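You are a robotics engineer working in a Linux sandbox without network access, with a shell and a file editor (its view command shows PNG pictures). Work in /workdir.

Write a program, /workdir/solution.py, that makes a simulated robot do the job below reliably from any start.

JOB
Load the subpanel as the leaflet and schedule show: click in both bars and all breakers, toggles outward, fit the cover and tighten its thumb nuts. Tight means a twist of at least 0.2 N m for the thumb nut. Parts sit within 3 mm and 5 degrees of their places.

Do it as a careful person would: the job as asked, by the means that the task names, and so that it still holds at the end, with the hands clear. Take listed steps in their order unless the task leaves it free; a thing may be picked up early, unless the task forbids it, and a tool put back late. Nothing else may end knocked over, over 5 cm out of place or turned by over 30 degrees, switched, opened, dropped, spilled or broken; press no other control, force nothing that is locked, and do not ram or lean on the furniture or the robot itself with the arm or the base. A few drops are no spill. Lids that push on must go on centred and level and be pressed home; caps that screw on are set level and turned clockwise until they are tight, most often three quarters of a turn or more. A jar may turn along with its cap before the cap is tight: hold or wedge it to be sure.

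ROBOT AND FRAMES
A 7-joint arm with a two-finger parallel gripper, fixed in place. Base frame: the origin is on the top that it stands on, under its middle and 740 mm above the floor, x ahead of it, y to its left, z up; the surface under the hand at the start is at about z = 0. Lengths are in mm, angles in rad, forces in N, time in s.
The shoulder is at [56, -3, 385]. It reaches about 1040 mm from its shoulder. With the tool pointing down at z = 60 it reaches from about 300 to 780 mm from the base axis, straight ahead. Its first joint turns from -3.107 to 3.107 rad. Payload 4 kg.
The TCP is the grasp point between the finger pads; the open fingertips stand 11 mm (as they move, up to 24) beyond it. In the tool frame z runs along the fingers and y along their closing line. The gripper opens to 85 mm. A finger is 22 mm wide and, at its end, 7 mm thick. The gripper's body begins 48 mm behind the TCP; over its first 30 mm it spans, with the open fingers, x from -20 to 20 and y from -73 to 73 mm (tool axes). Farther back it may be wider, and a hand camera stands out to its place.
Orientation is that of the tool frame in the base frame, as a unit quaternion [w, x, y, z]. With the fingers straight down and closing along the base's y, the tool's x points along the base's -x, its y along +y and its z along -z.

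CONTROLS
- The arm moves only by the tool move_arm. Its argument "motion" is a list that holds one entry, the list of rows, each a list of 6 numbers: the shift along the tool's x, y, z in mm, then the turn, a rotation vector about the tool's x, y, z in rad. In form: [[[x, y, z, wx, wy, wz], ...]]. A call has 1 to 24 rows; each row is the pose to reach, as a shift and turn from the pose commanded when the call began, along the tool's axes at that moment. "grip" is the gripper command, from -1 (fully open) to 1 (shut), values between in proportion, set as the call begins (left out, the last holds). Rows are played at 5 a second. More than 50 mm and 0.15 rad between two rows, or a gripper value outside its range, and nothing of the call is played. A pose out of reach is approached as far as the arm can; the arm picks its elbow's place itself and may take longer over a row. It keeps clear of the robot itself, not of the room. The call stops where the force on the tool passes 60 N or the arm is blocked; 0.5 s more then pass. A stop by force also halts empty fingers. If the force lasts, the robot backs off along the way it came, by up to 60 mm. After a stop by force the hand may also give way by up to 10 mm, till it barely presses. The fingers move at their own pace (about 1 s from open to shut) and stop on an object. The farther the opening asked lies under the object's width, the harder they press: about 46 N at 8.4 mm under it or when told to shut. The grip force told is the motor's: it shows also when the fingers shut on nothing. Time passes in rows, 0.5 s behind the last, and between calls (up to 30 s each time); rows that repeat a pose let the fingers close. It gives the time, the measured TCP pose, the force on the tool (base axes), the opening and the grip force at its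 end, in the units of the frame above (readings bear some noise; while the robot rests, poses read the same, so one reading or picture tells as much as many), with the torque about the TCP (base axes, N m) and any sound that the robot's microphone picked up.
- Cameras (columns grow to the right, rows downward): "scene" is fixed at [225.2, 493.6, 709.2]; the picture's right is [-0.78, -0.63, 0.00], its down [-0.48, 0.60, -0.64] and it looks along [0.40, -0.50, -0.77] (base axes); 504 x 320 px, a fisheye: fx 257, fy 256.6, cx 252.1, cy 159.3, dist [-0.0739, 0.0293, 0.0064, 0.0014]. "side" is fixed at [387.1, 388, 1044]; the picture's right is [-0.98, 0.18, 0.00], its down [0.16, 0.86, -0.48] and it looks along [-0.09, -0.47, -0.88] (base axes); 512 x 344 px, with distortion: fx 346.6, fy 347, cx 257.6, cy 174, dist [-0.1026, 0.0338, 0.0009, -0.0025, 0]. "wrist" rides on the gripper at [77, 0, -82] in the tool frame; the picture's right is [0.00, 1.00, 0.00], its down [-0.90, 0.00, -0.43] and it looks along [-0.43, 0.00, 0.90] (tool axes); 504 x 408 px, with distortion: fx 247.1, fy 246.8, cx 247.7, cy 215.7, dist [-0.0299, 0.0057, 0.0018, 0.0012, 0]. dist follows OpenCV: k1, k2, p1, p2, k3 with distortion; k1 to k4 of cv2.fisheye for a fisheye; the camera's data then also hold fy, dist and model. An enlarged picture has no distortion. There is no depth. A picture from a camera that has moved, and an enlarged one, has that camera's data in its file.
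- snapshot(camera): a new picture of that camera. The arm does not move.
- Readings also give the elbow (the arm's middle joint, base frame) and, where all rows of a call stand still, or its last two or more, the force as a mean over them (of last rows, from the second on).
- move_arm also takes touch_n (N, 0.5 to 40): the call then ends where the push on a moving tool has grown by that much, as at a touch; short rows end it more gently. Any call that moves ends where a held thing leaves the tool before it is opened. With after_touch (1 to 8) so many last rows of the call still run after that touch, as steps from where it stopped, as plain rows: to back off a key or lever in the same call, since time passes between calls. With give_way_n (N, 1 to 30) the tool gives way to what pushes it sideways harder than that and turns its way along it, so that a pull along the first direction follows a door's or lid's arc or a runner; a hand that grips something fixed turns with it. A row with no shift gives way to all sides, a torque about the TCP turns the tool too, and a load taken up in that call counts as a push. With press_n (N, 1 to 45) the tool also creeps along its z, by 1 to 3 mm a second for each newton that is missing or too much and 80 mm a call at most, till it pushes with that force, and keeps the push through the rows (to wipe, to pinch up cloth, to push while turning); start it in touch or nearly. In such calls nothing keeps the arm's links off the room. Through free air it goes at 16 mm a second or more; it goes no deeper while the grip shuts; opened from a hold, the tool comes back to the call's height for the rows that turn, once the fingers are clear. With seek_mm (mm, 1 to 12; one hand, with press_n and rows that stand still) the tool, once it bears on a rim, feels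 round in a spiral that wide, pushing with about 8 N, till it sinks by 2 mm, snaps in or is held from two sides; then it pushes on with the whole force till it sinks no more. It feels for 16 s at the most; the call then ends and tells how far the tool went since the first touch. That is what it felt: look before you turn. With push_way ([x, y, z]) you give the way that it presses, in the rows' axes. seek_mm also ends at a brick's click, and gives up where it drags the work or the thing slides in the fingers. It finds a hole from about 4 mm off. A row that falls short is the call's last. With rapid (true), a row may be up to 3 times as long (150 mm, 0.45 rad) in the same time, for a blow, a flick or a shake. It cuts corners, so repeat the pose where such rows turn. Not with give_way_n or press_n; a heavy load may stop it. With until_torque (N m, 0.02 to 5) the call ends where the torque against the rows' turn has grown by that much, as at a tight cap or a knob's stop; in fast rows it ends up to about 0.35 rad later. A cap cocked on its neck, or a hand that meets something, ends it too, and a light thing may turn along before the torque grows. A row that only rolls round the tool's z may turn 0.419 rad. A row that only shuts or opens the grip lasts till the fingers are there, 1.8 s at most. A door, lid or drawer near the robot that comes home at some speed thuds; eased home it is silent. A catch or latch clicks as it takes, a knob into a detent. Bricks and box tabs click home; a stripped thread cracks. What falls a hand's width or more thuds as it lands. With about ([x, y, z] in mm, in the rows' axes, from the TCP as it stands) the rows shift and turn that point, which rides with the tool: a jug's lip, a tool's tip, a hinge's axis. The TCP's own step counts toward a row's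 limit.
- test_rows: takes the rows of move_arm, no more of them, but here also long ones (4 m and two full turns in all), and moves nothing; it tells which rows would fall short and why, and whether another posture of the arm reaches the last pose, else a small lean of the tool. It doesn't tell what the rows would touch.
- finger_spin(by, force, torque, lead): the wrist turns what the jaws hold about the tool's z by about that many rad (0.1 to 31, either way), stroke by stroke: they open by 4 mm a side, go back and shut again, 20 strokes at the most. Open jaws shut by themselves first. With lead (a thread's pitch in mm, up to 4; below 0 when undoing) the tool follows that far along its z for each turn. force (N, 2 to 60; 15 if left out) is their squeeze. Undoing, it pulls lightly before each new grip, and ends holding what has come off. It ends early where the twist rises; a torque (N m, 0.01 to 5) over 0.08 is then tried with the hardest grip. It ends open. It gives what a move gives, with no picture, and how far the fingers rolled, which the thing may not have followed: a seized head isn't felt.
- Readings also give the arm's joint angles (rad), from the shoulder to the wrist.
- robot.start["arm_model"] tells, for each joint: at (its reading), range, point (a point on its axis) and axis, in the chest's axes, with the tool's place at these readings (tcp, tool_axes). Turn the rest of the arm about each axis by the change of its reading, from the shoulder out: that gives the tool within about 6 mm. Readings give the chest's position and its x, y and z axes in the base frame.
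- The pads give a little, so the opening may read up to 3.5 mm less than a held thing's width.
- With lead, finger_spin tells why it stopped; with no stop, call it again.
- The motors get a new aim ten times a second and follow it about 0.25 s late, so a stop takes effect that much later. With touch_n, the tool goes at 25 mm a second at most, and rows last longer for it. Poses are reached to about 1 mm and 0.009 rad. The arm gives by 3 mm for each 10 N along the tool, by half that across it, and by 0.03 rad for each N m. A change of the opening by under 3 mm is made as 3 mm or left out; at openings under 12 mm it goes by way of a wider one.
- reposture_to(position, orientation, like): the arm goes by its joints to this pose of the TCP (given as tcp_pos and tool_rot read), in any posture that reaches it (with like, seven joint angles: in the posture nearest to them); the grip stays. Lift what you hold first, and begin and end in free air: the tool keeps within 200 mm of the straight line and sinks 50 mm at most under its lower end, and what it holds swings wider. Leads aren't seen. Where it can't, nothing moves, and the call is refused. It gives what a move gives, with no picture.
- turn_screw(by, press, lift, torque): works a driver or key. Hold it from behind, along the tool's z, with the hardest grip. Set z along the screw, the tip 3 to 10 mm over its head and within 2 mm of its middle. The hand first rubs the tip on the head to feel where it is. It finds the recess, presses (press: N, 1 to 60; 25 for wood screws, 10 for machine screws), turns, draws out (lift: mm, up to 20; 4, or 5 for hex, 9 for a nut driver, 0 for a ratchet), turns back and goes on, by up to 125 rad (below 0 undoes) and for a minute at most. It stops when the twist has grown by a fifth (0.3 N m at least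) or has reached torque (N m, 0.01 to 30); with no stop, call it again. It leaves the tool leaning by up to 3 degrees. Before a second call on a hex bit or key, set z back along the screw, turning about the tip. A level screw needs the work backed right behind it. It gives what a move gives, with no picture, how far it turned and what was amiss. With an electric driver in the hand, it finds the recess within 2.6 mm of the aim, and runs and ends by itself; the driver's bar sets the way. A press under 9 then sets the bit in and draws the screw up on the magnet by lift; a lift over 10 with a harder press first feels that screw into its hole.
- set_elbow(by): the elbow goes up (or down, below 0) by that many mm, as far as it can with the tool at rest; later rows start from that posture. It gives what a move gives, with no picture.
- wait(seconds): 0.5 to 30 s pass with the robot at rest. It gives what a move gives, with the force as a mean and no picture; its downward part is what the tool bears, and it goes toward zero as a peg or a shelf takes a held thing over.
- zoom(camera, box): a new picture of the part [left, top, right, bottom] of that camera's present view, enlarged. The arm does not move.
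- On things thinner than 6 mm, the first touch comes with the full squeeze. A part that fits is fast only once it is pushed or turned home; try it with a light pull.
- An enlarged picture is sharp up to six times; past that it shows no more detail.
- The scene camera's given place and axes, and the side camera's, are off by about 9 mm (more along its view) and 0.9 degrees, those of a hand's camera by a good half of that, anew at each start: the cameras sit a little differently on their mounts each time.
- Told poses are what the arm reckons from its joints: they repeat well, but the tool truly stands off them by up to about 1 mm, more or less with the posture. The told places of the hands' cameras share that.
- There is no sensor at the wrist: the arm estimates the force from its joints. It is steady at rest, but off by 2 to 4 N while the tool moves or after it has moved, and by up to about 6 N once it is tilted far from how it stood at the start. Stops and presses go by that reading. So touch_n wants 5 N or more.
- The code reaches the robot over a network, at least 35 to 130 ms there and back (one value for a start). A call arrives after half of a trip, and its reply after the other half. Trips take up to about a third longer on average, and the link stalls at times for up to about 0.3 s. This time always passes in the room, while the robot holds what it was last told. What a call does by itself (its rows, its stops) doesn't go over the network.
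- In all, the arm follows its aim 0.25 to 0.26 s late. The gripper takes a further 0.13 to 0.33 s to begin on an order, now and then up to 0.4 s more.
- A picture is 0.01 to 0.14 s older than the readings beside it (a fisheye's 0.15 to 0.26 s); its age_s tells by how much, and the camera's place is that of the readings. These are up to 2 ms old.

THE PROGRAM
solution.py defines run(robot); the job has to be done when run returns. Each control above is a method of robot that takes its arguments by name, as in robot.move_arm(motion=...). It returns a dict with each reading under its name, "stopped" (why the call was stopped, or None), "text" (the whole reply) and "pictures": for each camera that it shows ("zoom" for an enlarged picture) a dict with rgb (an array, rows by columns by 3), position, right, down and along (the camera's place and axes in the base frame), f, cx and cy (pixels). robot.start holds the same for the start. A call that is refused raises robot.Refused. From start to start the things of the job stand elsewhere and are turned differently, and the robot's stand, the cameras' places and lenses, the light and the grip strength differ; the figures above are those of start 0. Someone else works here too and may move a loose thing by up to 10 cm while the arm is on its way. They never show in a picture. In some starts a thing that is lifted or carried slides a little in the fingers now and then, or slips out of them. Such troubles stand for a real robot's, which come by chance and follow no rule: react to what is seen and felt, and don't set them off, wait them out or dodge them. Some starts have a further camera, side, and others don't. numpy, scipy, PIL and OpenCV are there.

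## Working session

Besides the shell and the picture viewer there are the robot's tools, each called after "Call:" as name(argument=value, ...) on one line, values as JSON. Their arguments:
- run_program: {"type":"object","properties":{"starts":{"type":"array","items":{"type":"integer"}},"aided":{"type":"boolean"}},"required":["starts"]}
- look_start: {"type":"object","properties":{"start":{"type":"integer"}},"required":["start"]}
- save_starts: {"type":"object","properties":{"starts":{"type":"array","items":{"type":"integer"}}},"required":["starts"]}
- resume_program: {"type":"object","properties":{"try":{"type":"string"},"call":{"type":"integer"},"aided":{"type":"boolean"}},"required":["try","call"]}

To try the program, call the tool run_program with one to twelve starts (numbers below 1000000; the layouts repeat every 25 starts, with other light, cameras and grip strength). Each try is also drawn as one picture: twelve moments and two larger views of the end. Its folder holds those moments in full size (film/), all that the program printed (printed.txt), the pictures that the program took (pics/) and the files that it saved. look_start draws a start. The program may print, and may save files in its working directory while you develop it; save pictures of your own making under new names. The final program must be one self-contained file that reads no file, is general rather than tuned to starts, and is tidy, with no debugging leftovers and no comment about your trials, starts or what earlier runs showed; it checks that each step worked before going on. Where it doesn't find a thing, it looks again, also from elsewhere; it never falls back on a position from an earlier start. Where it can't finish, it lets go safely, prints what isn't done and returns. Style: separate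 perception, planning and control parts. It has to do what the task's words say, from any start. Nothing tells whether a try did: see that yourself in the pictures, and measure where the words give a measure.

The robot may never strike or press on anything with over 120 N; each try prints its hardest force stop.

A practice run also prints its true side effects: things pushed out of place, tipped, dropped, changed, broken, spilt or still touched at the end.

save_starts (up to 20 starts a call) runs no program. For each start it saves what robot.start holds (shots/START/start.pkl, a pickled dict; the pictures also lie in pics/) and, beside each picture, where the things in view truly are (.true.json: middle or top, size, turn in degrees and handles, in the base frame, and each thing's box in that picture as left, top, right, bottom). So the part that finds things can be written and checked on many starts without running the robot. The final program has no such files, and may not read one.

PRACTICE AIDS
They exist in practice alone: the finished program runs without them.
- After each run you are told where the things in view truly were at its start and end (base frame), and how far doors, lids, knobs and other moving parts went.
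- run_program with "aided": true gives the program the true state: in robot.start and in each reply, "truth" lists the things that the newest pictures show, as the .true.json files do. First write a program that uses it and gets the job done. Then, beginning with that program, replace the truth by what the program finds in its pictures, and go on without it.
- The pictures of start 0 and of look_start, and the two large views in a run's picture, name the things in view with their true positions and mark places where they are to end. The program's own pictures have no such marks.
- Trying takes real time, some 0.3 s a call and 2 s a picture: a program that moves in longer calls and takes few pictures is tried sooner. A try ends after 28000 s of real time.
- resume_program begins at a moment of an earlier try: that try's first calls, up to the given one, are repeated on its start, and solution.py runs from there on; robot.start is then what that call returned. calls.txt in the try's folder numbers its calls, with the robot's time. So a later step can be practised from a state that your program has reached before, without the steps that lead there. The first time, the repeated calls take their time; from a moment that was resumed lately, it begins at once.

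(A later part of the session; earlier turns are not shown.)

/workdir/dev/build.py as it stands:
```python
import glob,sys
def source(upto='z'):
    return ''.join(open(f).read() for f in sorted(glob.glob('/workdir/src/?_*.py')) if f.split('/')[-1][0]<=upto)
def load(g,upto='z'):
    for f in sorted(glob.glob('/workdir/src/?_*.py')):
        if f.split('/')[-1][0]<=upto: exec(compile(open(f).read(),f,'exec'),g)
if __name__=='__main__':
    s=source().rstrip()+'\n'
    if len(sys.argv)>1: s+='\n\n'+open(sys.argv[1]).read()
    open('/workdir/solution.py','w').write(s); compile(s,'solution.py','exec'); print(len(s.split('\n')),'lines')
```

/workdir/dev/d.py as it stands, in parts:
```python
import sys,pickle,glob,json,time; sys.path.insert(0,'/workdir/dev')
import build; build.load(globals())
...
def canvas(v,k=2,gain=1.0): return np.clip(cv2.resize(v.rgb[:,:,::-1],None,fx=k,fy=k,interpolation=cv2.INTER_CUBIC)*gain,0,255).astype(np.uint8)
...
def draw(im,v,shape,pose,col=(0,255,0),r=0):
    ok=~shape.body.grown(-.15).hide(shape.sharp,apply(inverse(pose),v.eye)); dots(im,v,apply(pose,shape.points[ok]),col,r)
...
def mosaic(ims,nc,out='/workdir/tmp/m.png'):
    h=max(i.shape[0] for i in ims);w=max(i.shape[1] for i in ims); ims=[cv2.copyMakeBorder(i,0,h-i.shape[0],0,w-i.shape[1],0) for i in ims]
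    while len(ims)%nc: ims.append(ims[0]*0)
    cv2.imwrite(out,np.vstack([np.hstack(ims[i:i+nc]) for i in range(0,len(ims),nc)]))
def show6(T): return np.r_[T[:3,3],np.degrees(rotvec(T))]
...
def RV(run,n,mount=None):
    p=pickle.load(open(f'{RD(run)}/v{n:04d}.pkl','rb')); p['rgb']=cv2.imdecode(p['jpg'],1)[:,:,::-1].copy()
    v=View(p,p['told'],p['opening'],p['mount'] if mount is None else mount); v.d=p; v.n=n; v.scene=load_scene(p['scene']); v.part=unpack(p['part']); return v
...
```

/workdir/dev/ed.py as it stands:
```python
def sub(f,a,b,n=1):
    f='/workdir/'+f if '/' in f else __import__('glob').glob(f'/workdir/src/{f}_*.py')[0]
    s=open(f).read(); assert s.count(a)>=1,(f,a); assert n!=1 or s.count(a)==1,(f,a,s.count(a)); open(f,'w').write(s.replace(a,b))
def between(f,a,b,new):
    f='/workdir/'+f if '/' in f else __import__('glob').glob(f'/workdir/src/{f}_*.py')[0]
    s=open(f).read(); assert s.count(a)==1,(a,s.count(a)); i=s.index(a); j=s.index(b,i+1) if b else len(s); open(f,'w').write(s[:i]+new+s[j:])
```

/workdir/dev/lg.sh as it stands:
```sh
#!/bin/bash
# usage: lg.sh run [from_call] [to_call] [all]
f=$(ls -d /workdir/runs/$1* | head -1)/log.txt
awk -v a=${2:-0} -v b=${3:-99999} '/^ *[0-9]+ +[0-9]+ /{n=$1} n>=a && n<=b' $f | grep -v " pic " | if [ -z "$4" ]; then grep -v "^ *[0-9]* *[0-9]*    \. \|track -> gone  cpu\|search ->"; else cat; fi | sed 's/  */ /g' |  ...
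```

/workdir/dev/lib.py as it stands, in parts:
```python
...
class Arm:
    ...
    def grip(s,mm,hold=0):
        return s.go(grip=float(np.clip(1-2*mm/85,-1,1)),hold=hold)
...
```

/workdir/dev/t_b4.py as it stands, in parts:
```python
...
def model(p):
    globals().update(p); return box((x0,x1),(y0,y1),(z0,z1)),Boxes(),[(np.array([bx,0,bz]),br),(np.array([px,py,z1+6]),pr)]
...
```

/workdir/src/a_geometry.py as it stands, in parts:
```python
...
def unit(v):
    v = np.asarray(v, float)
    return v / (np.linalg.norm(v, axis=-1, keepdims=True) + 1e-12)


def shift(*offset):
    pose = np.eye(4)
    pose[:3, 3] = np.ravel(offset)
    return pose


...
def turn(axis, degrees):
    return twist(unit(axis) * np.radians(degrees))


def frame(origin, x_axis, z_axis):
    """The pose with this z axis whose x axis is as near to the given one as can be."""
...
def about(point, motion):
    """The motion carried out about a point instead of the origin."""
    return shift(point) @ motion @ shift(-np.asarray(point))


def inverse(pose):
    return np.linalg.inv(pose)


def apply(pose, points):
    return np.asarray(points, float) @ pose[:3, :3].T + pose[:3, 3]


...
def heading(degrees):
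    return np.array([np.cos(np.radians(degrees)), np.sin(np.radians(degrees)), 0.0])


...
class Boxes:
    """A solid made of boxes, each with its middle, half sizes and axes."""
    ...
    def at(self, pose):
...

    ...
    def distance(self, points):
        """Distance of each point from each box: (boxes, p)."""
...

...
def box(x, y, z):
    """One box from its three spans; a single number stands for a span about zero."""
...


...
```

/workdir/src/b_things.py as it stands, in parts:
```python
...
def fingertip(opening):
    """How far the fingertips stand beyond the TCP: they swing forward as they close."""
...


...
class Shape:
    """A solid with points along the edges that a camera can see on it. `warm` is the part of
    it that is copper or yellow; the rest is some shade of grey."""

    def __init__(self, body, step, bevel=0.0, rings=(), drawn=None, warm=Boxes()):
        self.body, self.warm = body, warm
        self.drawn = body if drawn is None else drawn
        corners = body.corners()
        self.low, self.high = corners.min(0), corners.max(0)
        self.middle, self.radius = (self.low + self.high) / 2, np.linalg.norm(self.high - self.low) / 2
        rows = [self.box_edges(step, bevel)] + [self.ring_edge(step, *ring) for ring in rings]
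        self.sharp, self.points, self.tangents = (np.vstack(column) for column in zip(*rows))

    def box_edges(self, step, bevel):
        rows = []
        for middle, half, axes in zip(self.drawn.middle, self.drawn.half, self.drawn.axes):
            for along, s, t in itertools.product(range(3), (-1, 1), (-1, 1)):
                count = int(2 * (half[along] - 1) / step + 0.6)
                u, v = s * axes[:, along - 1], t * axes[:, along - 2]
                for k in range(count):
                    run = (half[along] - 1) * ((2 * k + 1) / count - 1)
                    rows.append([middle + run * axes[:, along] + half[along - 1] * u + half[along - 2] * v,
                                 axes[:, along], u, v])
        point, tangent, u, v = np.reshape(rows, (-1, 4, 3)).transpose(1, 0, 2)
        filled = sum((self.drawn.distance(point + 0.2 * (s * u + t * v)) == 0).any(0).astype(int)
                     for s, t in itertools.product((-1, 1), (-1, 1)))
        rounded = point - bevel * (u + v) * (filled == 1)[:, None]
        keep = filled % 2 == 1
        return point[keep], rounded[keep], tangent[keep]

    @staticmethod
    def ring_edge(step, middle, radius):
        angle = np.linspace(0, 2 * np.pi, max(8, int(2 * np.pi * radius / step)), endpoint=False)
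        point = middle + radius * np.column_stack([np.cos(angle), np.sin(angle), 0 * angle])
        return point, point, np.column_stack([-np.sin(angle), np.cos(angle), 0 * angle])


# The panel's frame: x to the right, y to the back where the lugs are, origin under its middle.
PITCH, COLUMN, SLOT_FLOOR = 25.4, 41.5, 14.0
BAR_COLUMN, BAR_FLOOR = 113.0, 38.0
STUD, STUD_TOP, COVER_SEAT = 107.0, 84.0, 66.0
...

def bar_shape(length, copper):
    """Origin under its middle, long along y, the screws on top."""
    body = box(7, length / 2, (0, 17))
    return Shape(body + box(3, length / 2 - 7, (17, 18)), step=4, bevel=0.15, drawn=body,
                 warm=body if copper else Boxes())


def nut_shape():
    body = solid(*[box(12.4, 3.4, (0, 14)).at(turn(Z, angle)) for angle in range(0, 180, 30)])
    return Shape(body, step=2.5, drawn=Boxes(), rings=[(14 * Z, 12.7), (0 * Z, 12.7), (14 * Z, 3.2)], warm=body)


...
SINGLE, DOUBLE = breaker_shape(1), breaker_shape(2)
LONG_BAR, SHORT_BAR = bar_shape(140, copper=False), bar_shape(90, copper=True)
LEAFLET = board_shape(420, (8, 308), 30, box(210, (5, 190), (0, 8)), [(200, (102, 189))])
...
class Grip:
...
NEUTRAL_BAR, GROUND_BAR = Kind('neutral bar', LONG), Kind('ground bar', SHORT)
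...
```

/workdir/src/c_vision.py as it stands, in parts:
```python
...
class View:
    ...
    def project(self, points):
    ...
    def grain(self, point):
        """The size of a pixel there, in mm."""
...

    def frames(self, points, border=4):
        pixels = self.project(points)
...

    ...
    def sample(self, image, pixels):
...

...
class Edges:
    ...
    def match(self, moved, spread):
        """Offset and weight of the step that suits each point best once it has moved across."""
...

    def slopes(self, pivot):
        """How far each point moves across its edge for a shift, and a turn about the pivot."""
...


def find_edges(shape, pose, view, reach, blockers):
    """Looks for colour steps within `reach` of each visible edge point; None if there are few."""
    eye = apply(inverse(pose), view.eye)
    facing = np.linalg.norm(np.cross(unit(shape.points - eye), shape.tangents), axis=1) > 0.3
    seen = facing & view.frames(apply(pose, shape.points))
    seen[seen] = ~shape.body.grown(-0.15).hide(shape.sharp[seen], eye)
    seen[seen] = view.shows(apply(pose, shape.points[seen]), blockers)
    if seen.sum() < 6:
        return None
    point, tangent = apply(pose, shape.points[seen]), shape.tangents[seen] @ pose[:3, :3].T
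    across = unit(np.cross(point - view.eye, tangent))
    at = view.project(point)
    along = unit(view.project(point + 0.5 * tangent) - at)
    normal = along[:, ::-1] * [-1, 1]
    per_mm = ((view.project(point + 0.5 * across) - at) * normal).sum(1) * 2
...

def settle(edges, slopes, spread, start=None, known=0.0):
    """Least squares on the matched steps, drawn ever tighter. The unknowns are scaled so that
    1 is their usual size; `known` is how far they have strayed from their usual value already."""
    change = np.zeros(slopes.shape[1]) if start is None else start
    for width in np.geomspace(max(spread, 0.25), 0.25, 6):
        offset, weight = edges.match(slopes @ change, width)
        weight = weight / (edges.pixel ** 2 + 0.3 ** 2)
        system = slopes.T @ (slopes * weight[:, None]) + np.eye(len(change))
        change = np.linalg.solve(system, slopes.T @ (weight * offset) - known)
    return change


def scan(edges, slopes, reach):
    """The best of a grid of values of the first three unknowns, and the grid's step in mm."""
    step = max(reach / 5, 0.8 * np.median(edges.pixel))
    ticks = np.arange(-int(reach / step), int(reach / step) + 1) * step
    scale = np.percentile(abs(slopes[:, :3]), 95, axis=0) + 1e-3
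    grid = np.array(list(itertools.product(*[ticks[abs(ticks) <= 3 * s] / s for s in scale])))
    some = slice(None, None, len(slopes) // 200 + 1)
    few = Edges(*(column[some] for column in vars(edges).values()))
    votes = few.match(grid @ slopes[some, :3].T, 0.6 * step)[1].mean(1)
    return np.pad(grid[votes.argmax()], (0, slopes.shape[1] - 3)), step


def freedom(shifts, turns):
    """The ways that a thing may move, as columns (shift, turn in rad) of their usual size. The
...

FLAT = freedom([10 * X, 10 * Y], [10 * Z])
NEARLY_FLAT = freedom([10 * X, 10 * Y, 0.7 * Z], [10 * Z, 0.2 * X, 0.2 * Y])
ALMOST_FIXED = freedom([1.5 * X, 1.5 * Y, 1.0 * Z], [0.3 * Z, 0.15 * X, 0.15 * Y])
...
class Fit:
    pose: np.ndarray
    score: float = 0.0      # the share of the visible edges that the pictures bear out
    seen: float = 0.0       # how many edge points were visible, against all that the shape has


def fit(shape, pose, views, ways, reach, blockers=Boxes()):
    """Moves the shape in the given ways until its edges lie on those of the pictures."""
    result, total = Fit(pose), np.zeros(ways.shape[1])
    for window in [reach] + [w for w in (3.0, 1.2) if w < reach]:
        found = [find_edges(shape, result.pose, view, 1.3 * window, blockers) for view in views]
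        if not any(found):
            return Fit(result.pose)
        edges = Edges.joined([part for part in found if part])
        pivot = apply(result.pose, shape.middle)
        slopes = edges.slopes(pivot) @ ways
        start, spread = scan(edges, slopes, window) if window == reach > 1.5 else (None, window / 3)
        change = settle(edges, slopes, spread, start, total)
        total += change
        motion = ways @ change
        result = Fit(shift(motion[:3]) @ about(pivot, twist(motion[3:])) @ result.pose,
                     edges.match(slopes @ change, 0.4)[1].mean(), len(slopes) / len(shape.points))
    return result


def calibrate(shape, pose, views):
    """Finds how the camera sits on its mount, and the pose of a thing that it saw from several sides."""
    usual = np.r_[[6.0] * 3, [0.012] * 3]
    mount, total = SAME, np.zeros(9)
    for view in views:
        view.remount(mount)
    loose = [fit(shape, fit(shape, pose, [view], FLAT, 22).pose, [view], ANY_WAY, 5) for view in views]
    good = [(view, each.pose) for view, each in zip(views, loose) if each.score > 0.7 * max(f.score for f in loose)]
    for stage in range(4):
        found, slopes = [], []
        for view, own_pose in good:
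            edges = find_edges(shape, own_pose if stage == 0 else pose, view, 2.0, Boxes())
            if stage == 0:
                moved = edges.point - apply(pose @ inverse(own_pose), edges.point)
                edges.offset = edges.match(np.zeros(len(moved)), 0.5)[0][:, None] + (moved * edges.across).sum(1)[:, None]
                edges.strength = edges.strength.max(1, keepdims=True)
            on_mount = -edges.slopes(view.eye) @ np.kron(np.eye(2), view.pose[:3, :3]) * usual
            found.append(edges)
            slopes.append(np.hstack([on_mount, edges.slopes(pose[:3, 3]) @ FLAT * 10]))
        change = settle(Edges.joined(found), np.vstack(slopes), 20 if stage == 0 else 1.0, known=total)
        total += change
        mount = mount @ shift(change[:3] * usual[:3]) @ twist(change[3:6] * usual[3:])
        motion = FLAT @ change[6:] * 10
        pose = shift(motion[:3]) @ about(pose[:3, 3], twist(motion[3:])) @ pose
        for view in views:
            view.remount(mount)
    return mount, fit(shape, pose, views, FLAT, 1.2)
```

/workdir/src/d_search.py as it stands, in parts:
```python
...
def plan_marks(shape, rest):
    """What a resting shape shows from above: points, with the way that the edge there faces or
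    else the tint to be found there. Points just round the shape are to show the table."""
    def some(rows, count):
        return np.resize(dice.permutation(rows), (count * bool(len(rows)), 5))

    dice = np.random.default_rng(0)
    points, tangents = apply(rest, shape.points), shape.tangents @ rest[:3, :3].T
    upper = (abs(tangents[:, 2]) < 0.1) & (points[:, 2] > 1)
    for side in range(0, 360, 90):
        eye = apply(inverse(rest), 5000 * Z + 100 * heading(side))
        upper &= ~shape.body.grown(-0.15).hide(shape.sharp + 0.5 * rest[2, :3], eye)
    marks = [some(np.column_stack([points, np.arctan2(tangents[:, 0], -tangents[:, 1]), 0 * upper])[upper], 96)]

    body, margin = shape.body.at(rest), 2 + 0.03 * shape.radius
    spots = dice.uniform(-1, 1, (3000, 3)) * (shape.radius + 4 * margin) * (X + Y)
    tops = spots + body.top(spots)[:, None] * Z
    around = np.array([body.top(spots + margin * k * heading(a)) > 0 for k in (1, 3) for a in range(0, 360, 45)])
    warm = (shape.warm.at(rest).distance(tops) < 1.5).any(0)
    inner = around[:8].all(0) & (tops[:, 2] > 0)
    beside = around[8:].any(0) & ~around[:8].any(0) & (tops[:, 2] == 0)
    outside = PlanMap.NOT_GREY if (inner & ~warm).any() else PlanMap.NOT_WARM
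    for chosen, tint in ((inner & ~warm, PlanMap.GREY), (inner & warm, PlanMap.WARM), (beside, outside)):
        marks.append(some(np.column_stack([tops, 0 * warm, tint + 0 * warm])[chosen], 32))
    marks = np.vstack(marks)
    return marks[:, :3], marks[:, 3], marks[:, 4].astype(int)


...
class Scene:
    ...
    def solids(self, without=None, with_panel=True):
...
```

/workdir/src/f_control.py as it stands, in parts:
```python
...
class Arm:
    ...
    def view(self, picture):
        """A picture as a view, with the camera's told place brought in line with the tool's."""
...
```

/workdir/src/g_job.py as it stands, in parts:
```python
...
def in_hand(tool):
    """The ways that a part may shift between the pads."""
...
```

View /workdir/tmp/m.png

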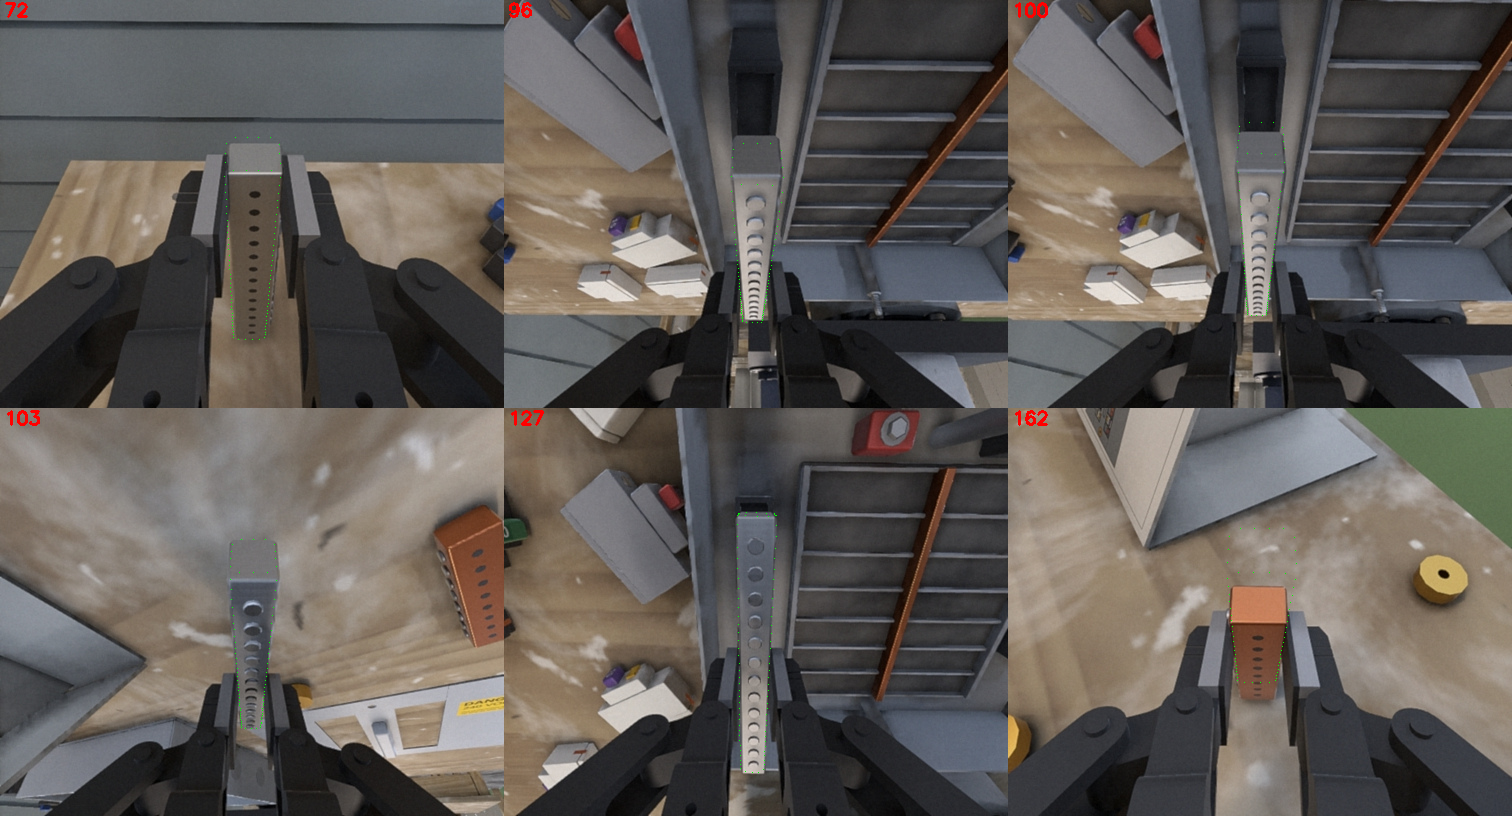

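```bash
cd /workdir && dev/lg.sh 020 150 175 all | grep -v "fit check"; python - <<'EOF'
import sys; sys.path.insert(0,'dev')
from d import *
for n in (152,162,164,170):
    v=RV('020',n); print(n,[t for t in v.d['truth'] if 'ground bar' in t['name']])
EOF
```

```text
 150 270 . 1 grip=0.29 p [ 532. -334.4 149.1] F [ 1.4 -2.4 -0.7] Tz 0.05 op 30.0 q [-0.7 1.1 -0.1 0.9 -0. 1.4 -1.2] el 570
 150 270 noroute
 151 275 . 18 p [ 530.2 -304.3 58.9] F [-1.3 -1.9 0.4] Tz 0.12 op 30.0 q [-0.5 1.3 -0.3 0.8 0.5 1.5 0.4] el 480
 152 275 fit pick_up s=0.86 seen=0.53 [-0.1 -1.1 -0.6 0.2 0. -0.1]
 153 276 . 1 p [ 529.4 -306.1 59. ] F [-1.6 -2. 0.3] Tz 0.05 op 30.0 q [-0.5 1.3 -0.3 0.8 0.5 1.5 0.4] el 480
 154 278 . 7 touch_n=12 p [ 511.7 -309. 28.5] F [-0.5 -1.4 -0.4] Tz -0.12 op 30.0 q [-0.5 1.4 -0.3 0.8 0.5 1.4 0.4] el 474
 155 279 . 1 p [ 512.1 -309. 29. ] F [-0.3 -1.2 -0.3] Tz -0.12 op 30.0 q [-0.5 1.4 -0.3 0.8 0.5 1.4 0.4] el 474
 156 280 . 1 grip=1.0 p [ 511.9 -309.1 29. ] F [-0.3 -0.9 -0.3] Tz -0.14 op 18.0 q [-0.5 1.4 -0.3 0.8 0.5 1.4 0.4] el 475
 157 281 . 3 p [ 511.1 -308.7 48.4] F [-0.6 -0.1 -2.4] Tz 0.06 op 18.0 q [-0.5 1.3 -0.3 0.9 0.5 1.5 0.4] el 490
 157 281 pick_up -> w=18 tilt=30 cpu=0.5
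 158 284 . 12 p [ 503.1 -261.8 79.2] F [ 2.8 -0.7 -0.7] Tz 0.24 op 18.0 q [-1. 1.3 -0.7 1.1 0.3 1.3 1.1] el 506
 159 286 . set_elbow by=300 p [ 503.4 -261.6 78.6] F [ 2.1 -0.1 -2.5] Tz 0.31 op 18.0 q [-0.8 1.2 -0.2 1.1 -0.1 1.3 1.3] el 540 out of reach, approached as far as the arm can: row 1
 160 289 . 12 p [ 542.5 -237.4 80.9] F [ 4. -1.2 -2.3] Tz 0.3 op 18.0 q [-1.3 1.4 -0.7 1.2 -0.3 1.1 2.2] el 444
 161 291 . set_elbow by=300 p [ 542.4 -237.7 80.9] F [3.1 0.1 1.5] Tz 0.12 op 18.0 q [-1. 1.3 -0.1 1.2 -0.8 1.3 2.5] el 492 out of reach, approached as far as the arm can: row 1
 163 293 . 6 p [ 490.2 -307.9 88.1] F [ 2.9 -0.6 -1.6] Tz 0.13 op 18.0 q [-0.9 1.1 0. 1.4 -0.7 1.1 2.4] el 582
 164 293 carry -> place=False tilt=35 cpu=0.3
 164 293 set_down 
 165 294 . 2 p [ 492.3 -305.9 83.8] F [-0.6 4.9 22.9] Tz 0.12 op 18.0 q [-0.9 1.1 0.1 1.4 -0.7 1.1 2.4] el 577
 166 296 . 7 touch_n=10 p [ 495.2 -301.9 80.2] F [ 4.5 -1.4 -3.3] Tz 0.4 op 18.0 q [-0.9 1.1 0. 1.3 -0.7 1.1 2.4] el 573 stopped in row 4: touch
 167 297 . 1 p [ 489.8 -308.2 90.6] F [ 4.3 -1.3 -2.2] Tz 0.24 op 18.0 q [-0.9 1.1 0.1 1.4 -0.7 1.1 2.4] el 584
 167 297 SETBACK something lies where it was to be set down
 167 297 PRINT ground bar, right holder: something lies where it was to be set down; trying again
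 167 297 recover 
 168 303 . 18 p [ 485.4 -295.3 90.3] F [ 2.5 0.2 -3.1] Tz -0.18 op 18.0 q [-0.3 0.9 0.6 2.2 -2.5 0.7 2.4] el 631
 169 305 . set_elbow by=300 p [ 485.6 -295.4 90. ] F [ 3. -1.7 -3.9] Tz -0.17 op 18.0 q [-0.6 0.9 0.1 2.2 -2.8 0.6 2.9] el 656 out of reach, approached as far as the arm can: row 1
 170 305 carry -> place=False tilt=35 cpu=0.1
 170 305 set_down 
 171 306 . 2 p [ 485.5 -294.7 79.6] F [ 2.3 -1.3 7. ] Tz -0.11 op 18.0 q [-0.5 0.9 0.2 2.2 -2.8 0.7 2.9] el 639
 172 308 . 5 touch_n=10 p [ 489.4 -296.9 75.5] F [ 2.3 -2.6 -3. ] Tz 0.0 op 18.0 q [-0.4 1. 0.3 2.2 -2.8 0.8 2.8] el 625 stopped in row 5: touch
 173 309 . 2 p [ 484.6 -294. 92.7] F [ 3. -1.7 -4.5] Tz -0.05 op 18.0 q [-0.4 0.9 0.3 2.3 -2.7 0.7 2.7] el 644
 173 309 SETBACK something lies where it was to be set down
 173 309 PRINT Stopped: something lies where it was to be set down. Not done: ground bar (right holder); dryer breaker (left column, place 1); 15 A breaker (left column, place 2); ground fau
 174 312 . 7 p [ 454.8 -272.1 401.2] F [ 0.6 -0.2 -4.1] Tz -0.06 op 18.0 q [-1.3 0.4 -1. 1.6 -2.7 -1.2 2.8] el 770
 175 314 . set_elbow by=300 p [ 455. -273.1 400.6] F [ 0.8 -1.1 -3.4] Tz 0.03 op 18.0 q [-0.9 0.3 -0.4 1.6 -3. -1.1 3. ] el 787 out of reach, approached as far as the arm can: row 1
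 175 314 PRINT step 1 t=314 real=280
152 [{'name': 'ground bar', 'centre': [503.0, -310.0, 7.0], 'size': [14.0, 90.0, 18.0], 'yaw': -79.0, 'tilt': 90, 'foot_top_z': [0.0, 14.0]}]
162 [{'name': 'ground bar', 'centre': [553.0, -219.0, 45.0], 'size': [14.0, 90.0, 18.0], 'yaw': -120.0, 'tilt': 91, 'foot_top_z': [0.0, 90.0]}]
164 [{'name': 'ground bar', 'centre': [492.0, -304.0, 47.0], 'size': [14.0, 90.0, 18.0], 'yaw': -121.0, 'tilt': 91, 'foot_top_z': [3.0, 91.0]}]
170 [{'name': 'ground bar', 'centre': [486.0, -295.0, 52.0], 'size': [14.0, 90.0, 18.0], 'yaw': 150.0, 'tilt': 90, 'foot_top_z': [11.0, 93.0]}]
```

```bash
cd /workdir && cat > dev/t1.py <<'EOF'
from d import *
def rect(v,pose,o,u,w,nu,nw,k=8):
    a,b=np.meshgrid(np.arange(-nu*k,nu*k+1)/k,np.arange(-nw*k,nw*k+1)/k)
    P=apply(pose,o+a[...,None]*u+b[...,None]*w); im=v.sample(v.rgb,v.project(P))[:,:,::-1].copy()
    for t in range(-nu,nu+1,5): im[:6 if t%10 else 12,(t+nu)*k]=(0,255,0)
    im[nw*k,::8]=(0,255,0)
    return im
ims=[]
for n,kind,faces in ((60,NEUTRAL_BAR,'s'),(114,NEUTRAL_BAR,'t'),(117,NEUTRAL_BAR,'t'),(149,GROUND_BAR,'st'),(152,GROUND_BAR,'s')):
    v=RV('020',n); p=[p for p in v.scene.loose if p.kind is kind][0]; f=fit(p.model.shape,p.pose,[v],NEARLY_FLAT,4); print(n,f.score,v.grain(p.middle))
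    e=apply(inverse(f.pose),v.eye); print(e)
    for c in faces:
        if c=='s': ims.append(rect(v,f.pose,np.array([7*np.sign(e[0]),0,8.5]),Y,Z,75,11))
        else: ims.append(rect(v,f.pose,np.array([0,0,18 if e[2]>9 else -1]),Y,X,75,10))
mosaic(ims,1)
EOF
python dev/t1.py
```

```text
60 0.7470910826719181 0.31006967827170145
[-113.28  166.54    5.24]
114 0.7786501009060248 0.3821434362364843
[ -1.72  -2.35 270.98]
117 0.6997099701393721 0.39327137323543265
[ -2.3   78.01 143.77]
149 0.846157008621492 0.22767951162365263
[ 207.75    0.69 -108.09]
152 0.8546010022166639 0.21267251641204848
[ 83.29 135.14  10.6 ]
```

View /workdir/tmp/m.png

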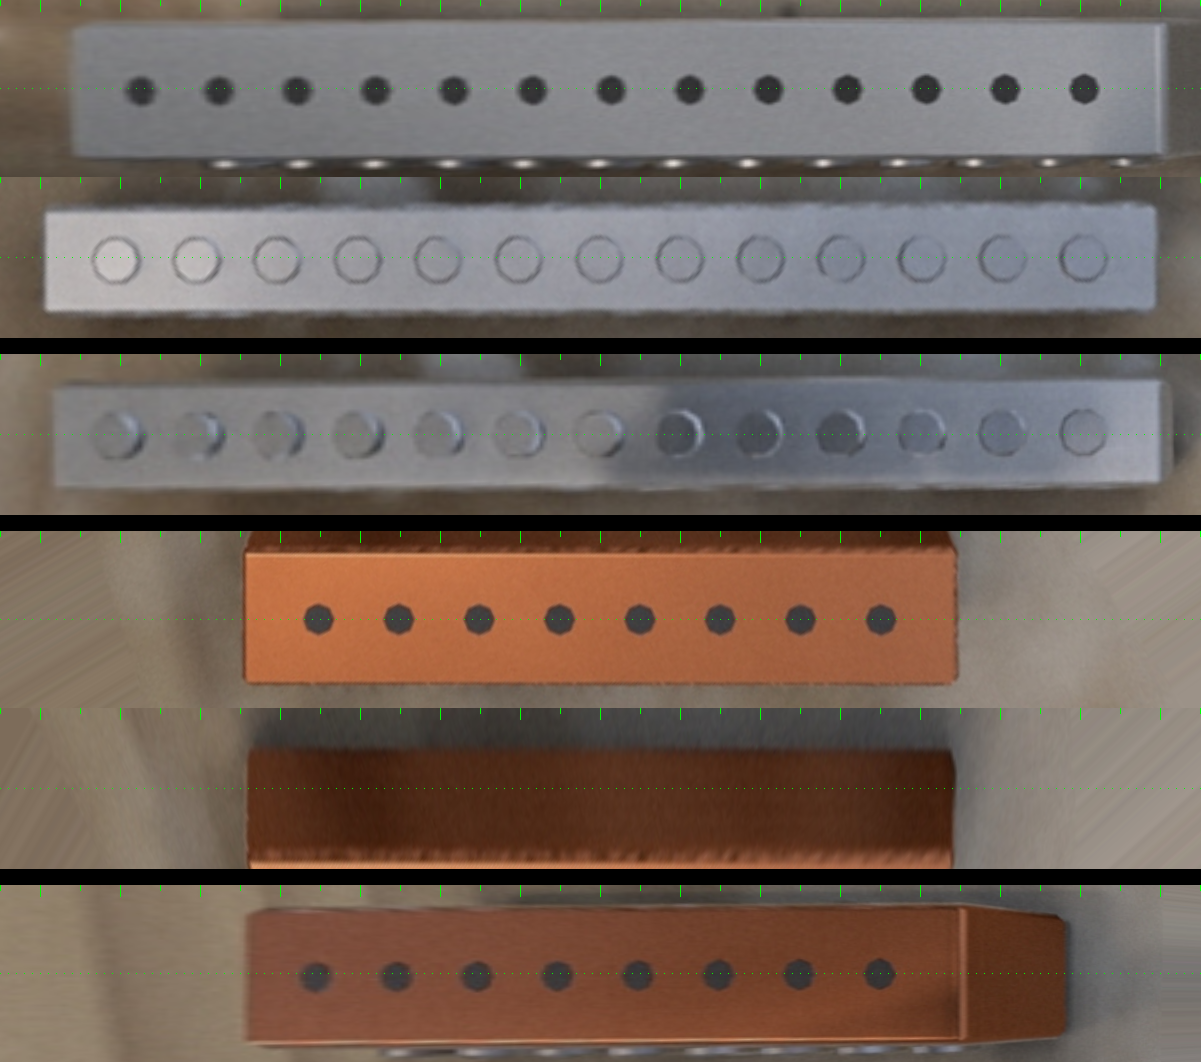

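```bash
cd /workdir && cat > /tmp/e.py <<'EOF'
import sys; sys.path.insert(0,'/workdir/dev')
from ed import *
sub('b','''        rows = [self.box_edges(step, bevel)] + [self.ring_edge(step, *ring) for ring in rings]
        self.sharp, self.points, self.tangents = (np.vstack(column) for column in zip(*rows))
''','''        rows = [self.box_edges(step, bevel)] + [self.ring_edge(step, *ring) for ring in rings]
        self.sharp, self.points, self.tangents, self.coarsest = (np.concatenate(column) for column in zip(*rows))
        self.outline = self.coarsest > 2
''')
sub('b','return point[keep], rounded[keep], tangent[keep]','return point[keep], rounded[keep], tangent[keep], np.full(keep.sum(), np.inf)')
between('b','    def ring_edge(','\n\n# The panel','''    def ring_edge(step, middle, radius, normal=Z):
        pose = frame(middle, Y, normal)
        angles = np.linspace(0, 360, max(6, int(2 * np.pi * radius / step)), endpoint=False)
        points = apply(pose, [radius * heading(angle) for angle in angles])
        return points, points, np.cross(normal, unit(points - middle)), np.full(len(points), radius / 3)
''')
sub('b','''    """A solid with points along the edges that a camera can see on it. `warm` is the part of
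    it that is copper or yellow; the rest is some shade of grey."""''','''    """A solid with points along the edges that a camera can see on it, each with the coarsest pixel
    that still shows it. `warm` is the part that is copper or yellow; the rest is some shade of grey."""''')
between('b','def bar_shape(','def nut_shape','''def bar_shape(length, terminals, copper):
    """Origin under its middle, long along y, the screws on top and the wire holes in the sides."""
    body, rings = box(7, length / 2, (0, 17)), []
    for y in 10.16 * (np.arange(terminals) - (terminals - 1) / 2):
        rings += [(np.array([0, y, 18]), 2.9)] + [(np.array([x, y, 8.5]), 1.9, X) for x in (-7, 7)]
    return Shape(body + box(3, length / 2 - 6, (17, 18)), step=4, bevel=0.15, rings=rings, drawn=body,
                 warm=body if copper else Boxes())


''')
sub('b','bar_shape(140, copper=False), bar_shape(90, copper=True)','bar_shape(140, 13, copper=False), bar_shape(90, 8, copper=True)')
sub('c','''    facing = np.linalg.norm(np.cross(unit(shape.points - eye), shape.tangents), axis=1) > 0.3
    seen = facing & view.frames(apply(pose, shape.points))
''','''    facing = np.linalg.norm(np.cross(unit(shape.points - eye), shape.tangents), axis=1) > 0.3
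    resolved = np.linalg.norm(shape.points - eye, axis=1) < shape.coarsest * view.focal[0]
    seen = facing & resolved & view.frames(apply(pose, shape.points))
''')
sub('c','len(slopes) / len(shape.points))','len(slopes) / shape.outline.sum())')
sub('d','upper = (abs(tangents[:, 2]) < 0.1) & (points[:, 2] > 1)','upper = shape.outline & (abs(tangents[:, 2]) < 0.1) & (points[:, 2] > 1)')
sub('c',"against all that the shape has","against all in the shape's outline")
EOF
python /tmp/e.py; cat > dev/t1.py <<'EOF'
from d import *
def tr(v,name): return np.array([t for t in v.d['truth'] if name in t['name']][0]['centre'])
for n,kind in ((60,NEUTRAL_BAR),(84,NEUTRAL_BAR),(114,NEUTRAL_BAR),(117,NEUTRAL_BAR),(149,GROUND_BAR),(152,GROUND_BAR)):
    v=RV('020',n); p=[p for p in v.scene.loose if p.kind is kind][0]; f=fit(p.model.shape,p.pose,[v],NEARLY_FLAT,5); print(n,'%.2f %.2f'%(f.score,f.seen),apply(f.pose,[0,0,9])-tr(v,kind.name),show6(inverse(p.pose)@f.pose))
for n in (72,74,96,98,100,103,105,107,127,162,164,170):
    v=RV('020',n); sh=v.part.model.shape; pose=v.tool@inverse(v.d['held'][0]); out=[]
    f=fit(sh,pose,[v],in_hand(v.tool),4,v.scene.solids()[:0])
    print(n,'%.2f %.2f'%(f.score,f.seen),'before',apply(pose,[0,0,9])-tr(v,v.part.kind.name),'after',apply(f.pose,[0,0,9])-tr(v,v.part.kind.name),show6(inverse(f.pose)@v.tool)[:3],show6(inverse(pose)@f.pose)[3:])
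EOF
python dev/t1.py
```

```text
60 0.79 1.08 [-1.38  0.3  -1.09] [ 1.09 -0.78  0.85  0.17  0.01  0.33]
84 0.57 0.99 [ 3.   -0.16 -0.13] [ 2.57 -0.14  0.65 -0.05  1.43  0.29]
114 0.75 1.07 [ 0.03 -1.26 -0.46] [ 0.46  1.78 -0.46  0.02 -0.02  0.27]
117 0.62 0.94 [-0.52  0.16 -0.41] [ 0.1  -1.58 -0.41  0.08  0.   -0.1 ]
149 0.87 1.10 [-0.23  0.75 -1.01] [-0.99 -0.32  0.59 -0.01 -0.15 -0.03]
152 0.83 1.03 [-1.64 -0.65 -0.33] [-0.33 -1.79 -0.52  0.13  0.01 -0.17]
72 0.70 0.92 before [ 0.21 -0.71  2.24] after [ 1.19  0.33 -0.89] [-22.29  66.52   8.21] [-0.17  0.06  0.4 ]
74 0.71 0.92 before [ 1.95  0.28 -1.49] after [ 2.06  0.08 -1.14] [-22.54  66.92   8.15] [ 0.1  -0.06  0.4 ]
96 0.63 0.71 before [-0.2  -0.06  2.81] after [-13.36  -0.6   -1.7 ] [-0.45 23.1  35.71] [-0.47  0.05 -0.01]
98 0.55 0.82 before [-3.77 -0.72 -1.18] after [-9.29 -0.75 -2.79] [-0.07 17.92 39.77] [ 0.22 -0.05 -0.07]
100 0.57 0.83 before [-1.63 -0.45 -3.42] after [-1.25 -0.5  -3.1 ] [-0.26  8.44 40.06] [-0.51  0.13  0.13]
103 0.53 0.74 before [-4.12  1.11 -4.04] after [-0.61 -0.64 -0.01] [-0.19 10.52 36.25] [ 3.55 -0.14 -0.13]
105 0.50 0.79 before [-0.5   3.7  -5.28] after [-0.49 -4.61 -1.86] [-0.43  4.72 38.51] [-1.44 -0.04 -0.07]
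107 0.57 0.73 before [-1.49  1.05 -0.97] after [-0.62  0.37 -0.47] [-0.21 10.74 36.41] [ 1.92 -0.12 -0.16]
127 0.59 0.79 before [-0.25  0.05 -0.14] after [-1.29  0.15  0.43] [ 0.15  1.1  28.22] [ 0.17 -0.11  0.11]
162 0.47 0.79 before [ 0.39  0.05 25.51] after [ 0.84  1.07 23.39] [23.19 11.96  8.81] [ 0.21 -0.04  0.61]
164 0.89 0.58 before [ 3.03  4.74 23.04] after [ 2.91  4.51 19.91] [ 9.45 21.19  8.81] [ 0.05 -0.07  0.07]
170 0.89 0.58 before [ 7.79 -4.78 18.09] after [10.44 -6.48 12.68] [12.09 25.44  8.85] [-0.05  0.09 -1.38]
```

```bash
cd /workdir && cat > /tmp/e.py <<'EOF'
import sys; sys.path.insert(0,'/workdir/dev')
from ed import *
between('c','def settle(','def scan(','''def settle(edges, slopes, spread, start=None, known=0.0, worth=20):
    """Least squares on the matched steps, drawn ever tighter. The unknowns are scaled so that
    1 is their usual size; `known` is how far they have strayed from their usual value already.
    The points err together, so they count as no more than `worth` independent ones."""
    change = np.zeros(slopes.shape[1]) if start is None else start
    for width in np.geomspace(max(spread, 0.25), 0.25, 6):
        offset, weight = edges.match(slopes @ change, width)
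        weight = weight * worth / max(weight.sum(), worth) / (0.25 * edges.pixel ** 2 + 0.25 ** 2)
        system = slopes.T @ (slopes * weight[:, None]) + np.eye(len(change))
        change = np.linalg.solve(system, slopes.T @ (weight * offset) - known)
    return change


''')
sub('c','20 if stage == 0 else 1.0, known=total)','20 if stage == 0 else 1.0, None, total, 1000)')
sub('c','NEARLY_FLAT = freedom([10 * X, 10 * Y, 0.7 * Z], [10 * Z, 0.2 * X, 0.2 * Y])','NEARLY_FLAT = freedom([2 * X, 2 * Y, 0.6 * Z], [2 * Z, 0.15 * X, 0.15 * Y])')
sub('c','''    seen: float = 0.0       # how many edge points were visible, against all in the shape's outline
''','''    seen: float = 0.0       # how many edge points were visible, against all in the shape's outline

    @property
    def weight(self):
        """How much speaks for this pose, beyond what chance gives."""
        return (self.score - 0.25) * self.seen
''')
sub('c','''def calibrate(''','''def fit_in_hand(shape, grip, view, blockers):
    """Where a part lies between the pads. It may have slid down or swung round since it was gripped."""
    x, y, z = view.tool[:3, :3].T
    ways = freedom([2 * x, 2 * z, 0.5 * y], [2.5 * y, 0.4 * x, 0.4 * z])
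    pose, pinch = view.tool @ inverse(grip.pose), apply(view.tool, (fingertip(grip.width) - 7) * Z)
    unmoved = fit(shape, pose, [view], ways, 4, blockers)
    guesses = [shift(-drop * unit(Z - y * y[2])) @ about(pinch, turn(y, angle)) @ pose
               for drop in range(0, 36, 5) for angle in np.r_[-45:46:7.5]]
    guesses = [guess for guess in guesses if shape.body.at(guess).distance(pinch[None]).min() < 9]
    guesses.sort(key=lambda guess: -rough_weight(shape, guess, view))
    moved = max((fit(shape, guess, [view], ways, 4, blockers) for guess in guesses[:25]), key=lambda each: each.weight)
    return moved if moved.weight > 1.15 * unmoved.weight + 0.01 else unmoved


def rough_weight(shape, pose, view):
    return fit(shape, pose, [view], np.zeros((6, 3)), 1.2).weight


def calibrate(''')
EOF
python /tmp/e.py; sed -i '/guesses.sort(key=lambda guess: -rough_weight/d; s/for guess in guesses\[:25\])/for guess in guesses)/' src/c_vision.py; python - <<'EOF'
import sys; sys.path.insert(0,'/workdir/dev')
from ed import *
between('c','def rough_weight','def calibrate','')
EOF
cat > dev/t1.py <<'EOF'
from d import *
def tr(v,name): return np.array([t for t in v.d['truth'] if name in t['name']][0]['centre'])
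for n,kind in ((60,NEUTRAL_BAR),(84,NEUTRAL_BAR),(114,NEUTRAL_BAR),(117,NEUTRAL_BAR),(149,GROUND_BAR),(152,GROUND_BAR)):
    v=RV('020',n); p=[p for p in v.scene.loose if p.kind is kind][0]; f=fit(p.model.shape,p.pose,[v],NEARLY_FLAT,5); print(n,'%.2f %.2f'%(f.score,f.seen),apply(f.pose,[0,0,9])-tr(v,kind.name),show6(inverse(p.pose)@f.pose))
for n,m in ((72,72),(74,72),(96,96),(98,96),(100,96),(103,96),(105,96),(107,96),(127,127),(162,162),(164,162),(170,162)):
    v=RV('020',n); sh=v.part.model.shape; g=Grip(*RV('020',m).d['held']); pose=v.tool@inverse(g.pose); t=time.time()
    f=fit_in_hand(sh,g,v,Boxes())
    print(n,'%.2f %.2f %.1fs'%(f.score,f.seen,time.time()-t),'before',apply(pose,[0,0,9])-tr(v,v.part.kind.name),'after',apply(f.pose,[0,0,9])-tr(v,v.part.kind.name),show6(inverse(f.pose)@v.tool)[:3],show6(inverse(pose)@f.pose)[3:])
EOF
python dev/t1.py
```

```text
60 0.75 1.08 [-1.32 -0.02 -0.84] [ 0.84 -0.45  0.83  0.18  0.    0.16]
84 0.55 0.99 [ 3.04 -0.24 -0.07] [ 2.5  -0.08  0.7  -0.02  1.4   0.18]
114 0.74 1.07 [ 0.01 -1.23 -0.21] [ 0.46  1.75 -0.21  0.   -0.    0.28]
117 0.61 0.94 [-0.29 -0.14 -0.02] [ 0.05 -1.21 -0.02  0.03 -0.   -0.11]
149 0.85 1.10 [-0.17  0.48 -0.49] [-0.48 -0.32  0.31  0.01 -0.03 -0.01]
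152 0.83 1.03 [-1.06 -0.45 -0.03] [-0.03 -1.24 -0.43 -0.18  0.   -0.09]
72 0.68 0.90 1.2s before [ 0.21 -0.71  2.24] after [ 1.13 -0.57  1.  ] [-21.06  64.74   8.21] [-0.13  0.06  0.71]
74 0.68 0.90 1.2s before [ 1.05 -1.11  2.43] after [ 1.99 -1.17  1.56] [-20.83  64.37   8.12] [-0.07  0.06  0.73]
96 0.66 0.83 0.7s before [-0.2  -0.06  2.81] after [-0.14 -0.38 -5.08] [-0.26  9.17 39.22] [-1.78  0.05  0.39]
98 0.66 0.83 0.7s before [-0.46 -0.51  5.52] after [ 0.38 -0.82 -4.67] [-0.32  9.11 41.46] [-1.31  0.07  0.41]
100 0.66 0.83 0.7s before [-1.49 -0.29  5.35] after [-0.77 -0.67 -4.87] [-0.35  9.22 41.49] [-1.32  0.05  0.46]
103 0.65 0.55 0.7s before [-0.74 -0.25  5.36] after [ 2.24 -2.05 -3.8 ] [-0.06 19.67 34.4 ] [25.02  0.09  0.01]
105 0.57 0.73 0.7s before [-0.04  0.84  5.85] after [-0.16  0.73  0.42] [-0.09 10.51 36.21] [1.38 0.05 0.33]
107 0.56 0.74 0.7s before [-0.45  0.53  5.13] after [-0.62  0.63 -0.61] [-0.03 10.94 36.55] [1.13 0.02 0.18]
127 0.59 0.79 1.1s before [-0.25  0.05 -0.14] after [-1.28  0.16  0.44] [ 0.13  1.09 28.2 ] [ 0.18 -0.03  0.1 ]
162 0.89 0.58 1.3s before [ 0.39  0.05 25.51] after [-1.98 -4.18 21.66] [ 9.57 19.89  9.02] [  0.01   0.02 -25.1 ]
164 0.91 0.53 1.1s before [ 6.09  9.79 22.67] after [2.96 4.51 0.78] [ 9.44 40.33  8.88] [  0.04  -0.01 -25.06]
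170 0.89 0.59 1.1s before [12.92 -8.03 19.39] after [10.59 -6.46  7.76] [12.09 30.37  8.79] [  0.08  -0.   -26.43]
```

```bash
cd /workdir && cat > dev/t2.py <<'EOF'
from d import *
ims=[]
for n,m in ((162,162),(96,96)):
    v=RV('020',n); sh=v.part.model.shape; g=Grip(*RV('020',m).d['held']); pose=v.tool@inverse(g.pose)
    f=fit_in_hand(sh,g,v,Boxes()); t=[t for t in v.d['truth'] if v.part.kind.name in t['name']][0]; print(t)
    tp=shift(np.array(t['centre'])-apply(pose,[0,0,9]))@pose
    x, y, z = view_axes = v.tool[:3, :3].T
    f2=fit(sh,tp,[v],freedom([2 * x, 2 * z, 0.5 * y], [2.5 * y, 0.4 * x, 0.4 * z]),3); print(f2.score,f2.seen,show6(inverse(tp)@f2.pose))
    for p in (pose,f.pose,tp):
        im=canvas(v,3); draw(im,v,sh,p,(0,255,0),1); ims.append(im[400:1000,570:930] if n==162 else im[380:980,570:930])
mosaic(ims,6); im=cv2.imread('tmp/m.png'); cv2.imwrite('tmp/m.png',cv2.resize(im,None,fx=.75,fy=.75,interpolation=cv2.INTER_AREA))
EOF
python dev/t2.py
```

```text
{'name': 'ground bar', 'centre': [553.0, -219.0, 45.0], 'size': [14.0, 90.0, 18.0], 'yaw': -120.0, 'tilt': 91, 'foot_top_z': [0.0, 90.0]}
0.7405808942377399 0.603448275862069 [ 0.92 -0.89 -0.32  0.13  0.05 -0.5 ]
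{'name': 'neutral bar', 'centre': [310.0, 212.0, 89.0], 'size': [14.0, 140.0, 18.0], 'yaw': 91.0, 'tilt': 0, 'foot_top_z': [79.0, 98.0]}
0.5577593330369417 0.7321428571428571 [ 0.13 -0.11  0.99  0.05  0.06  0.21]
```

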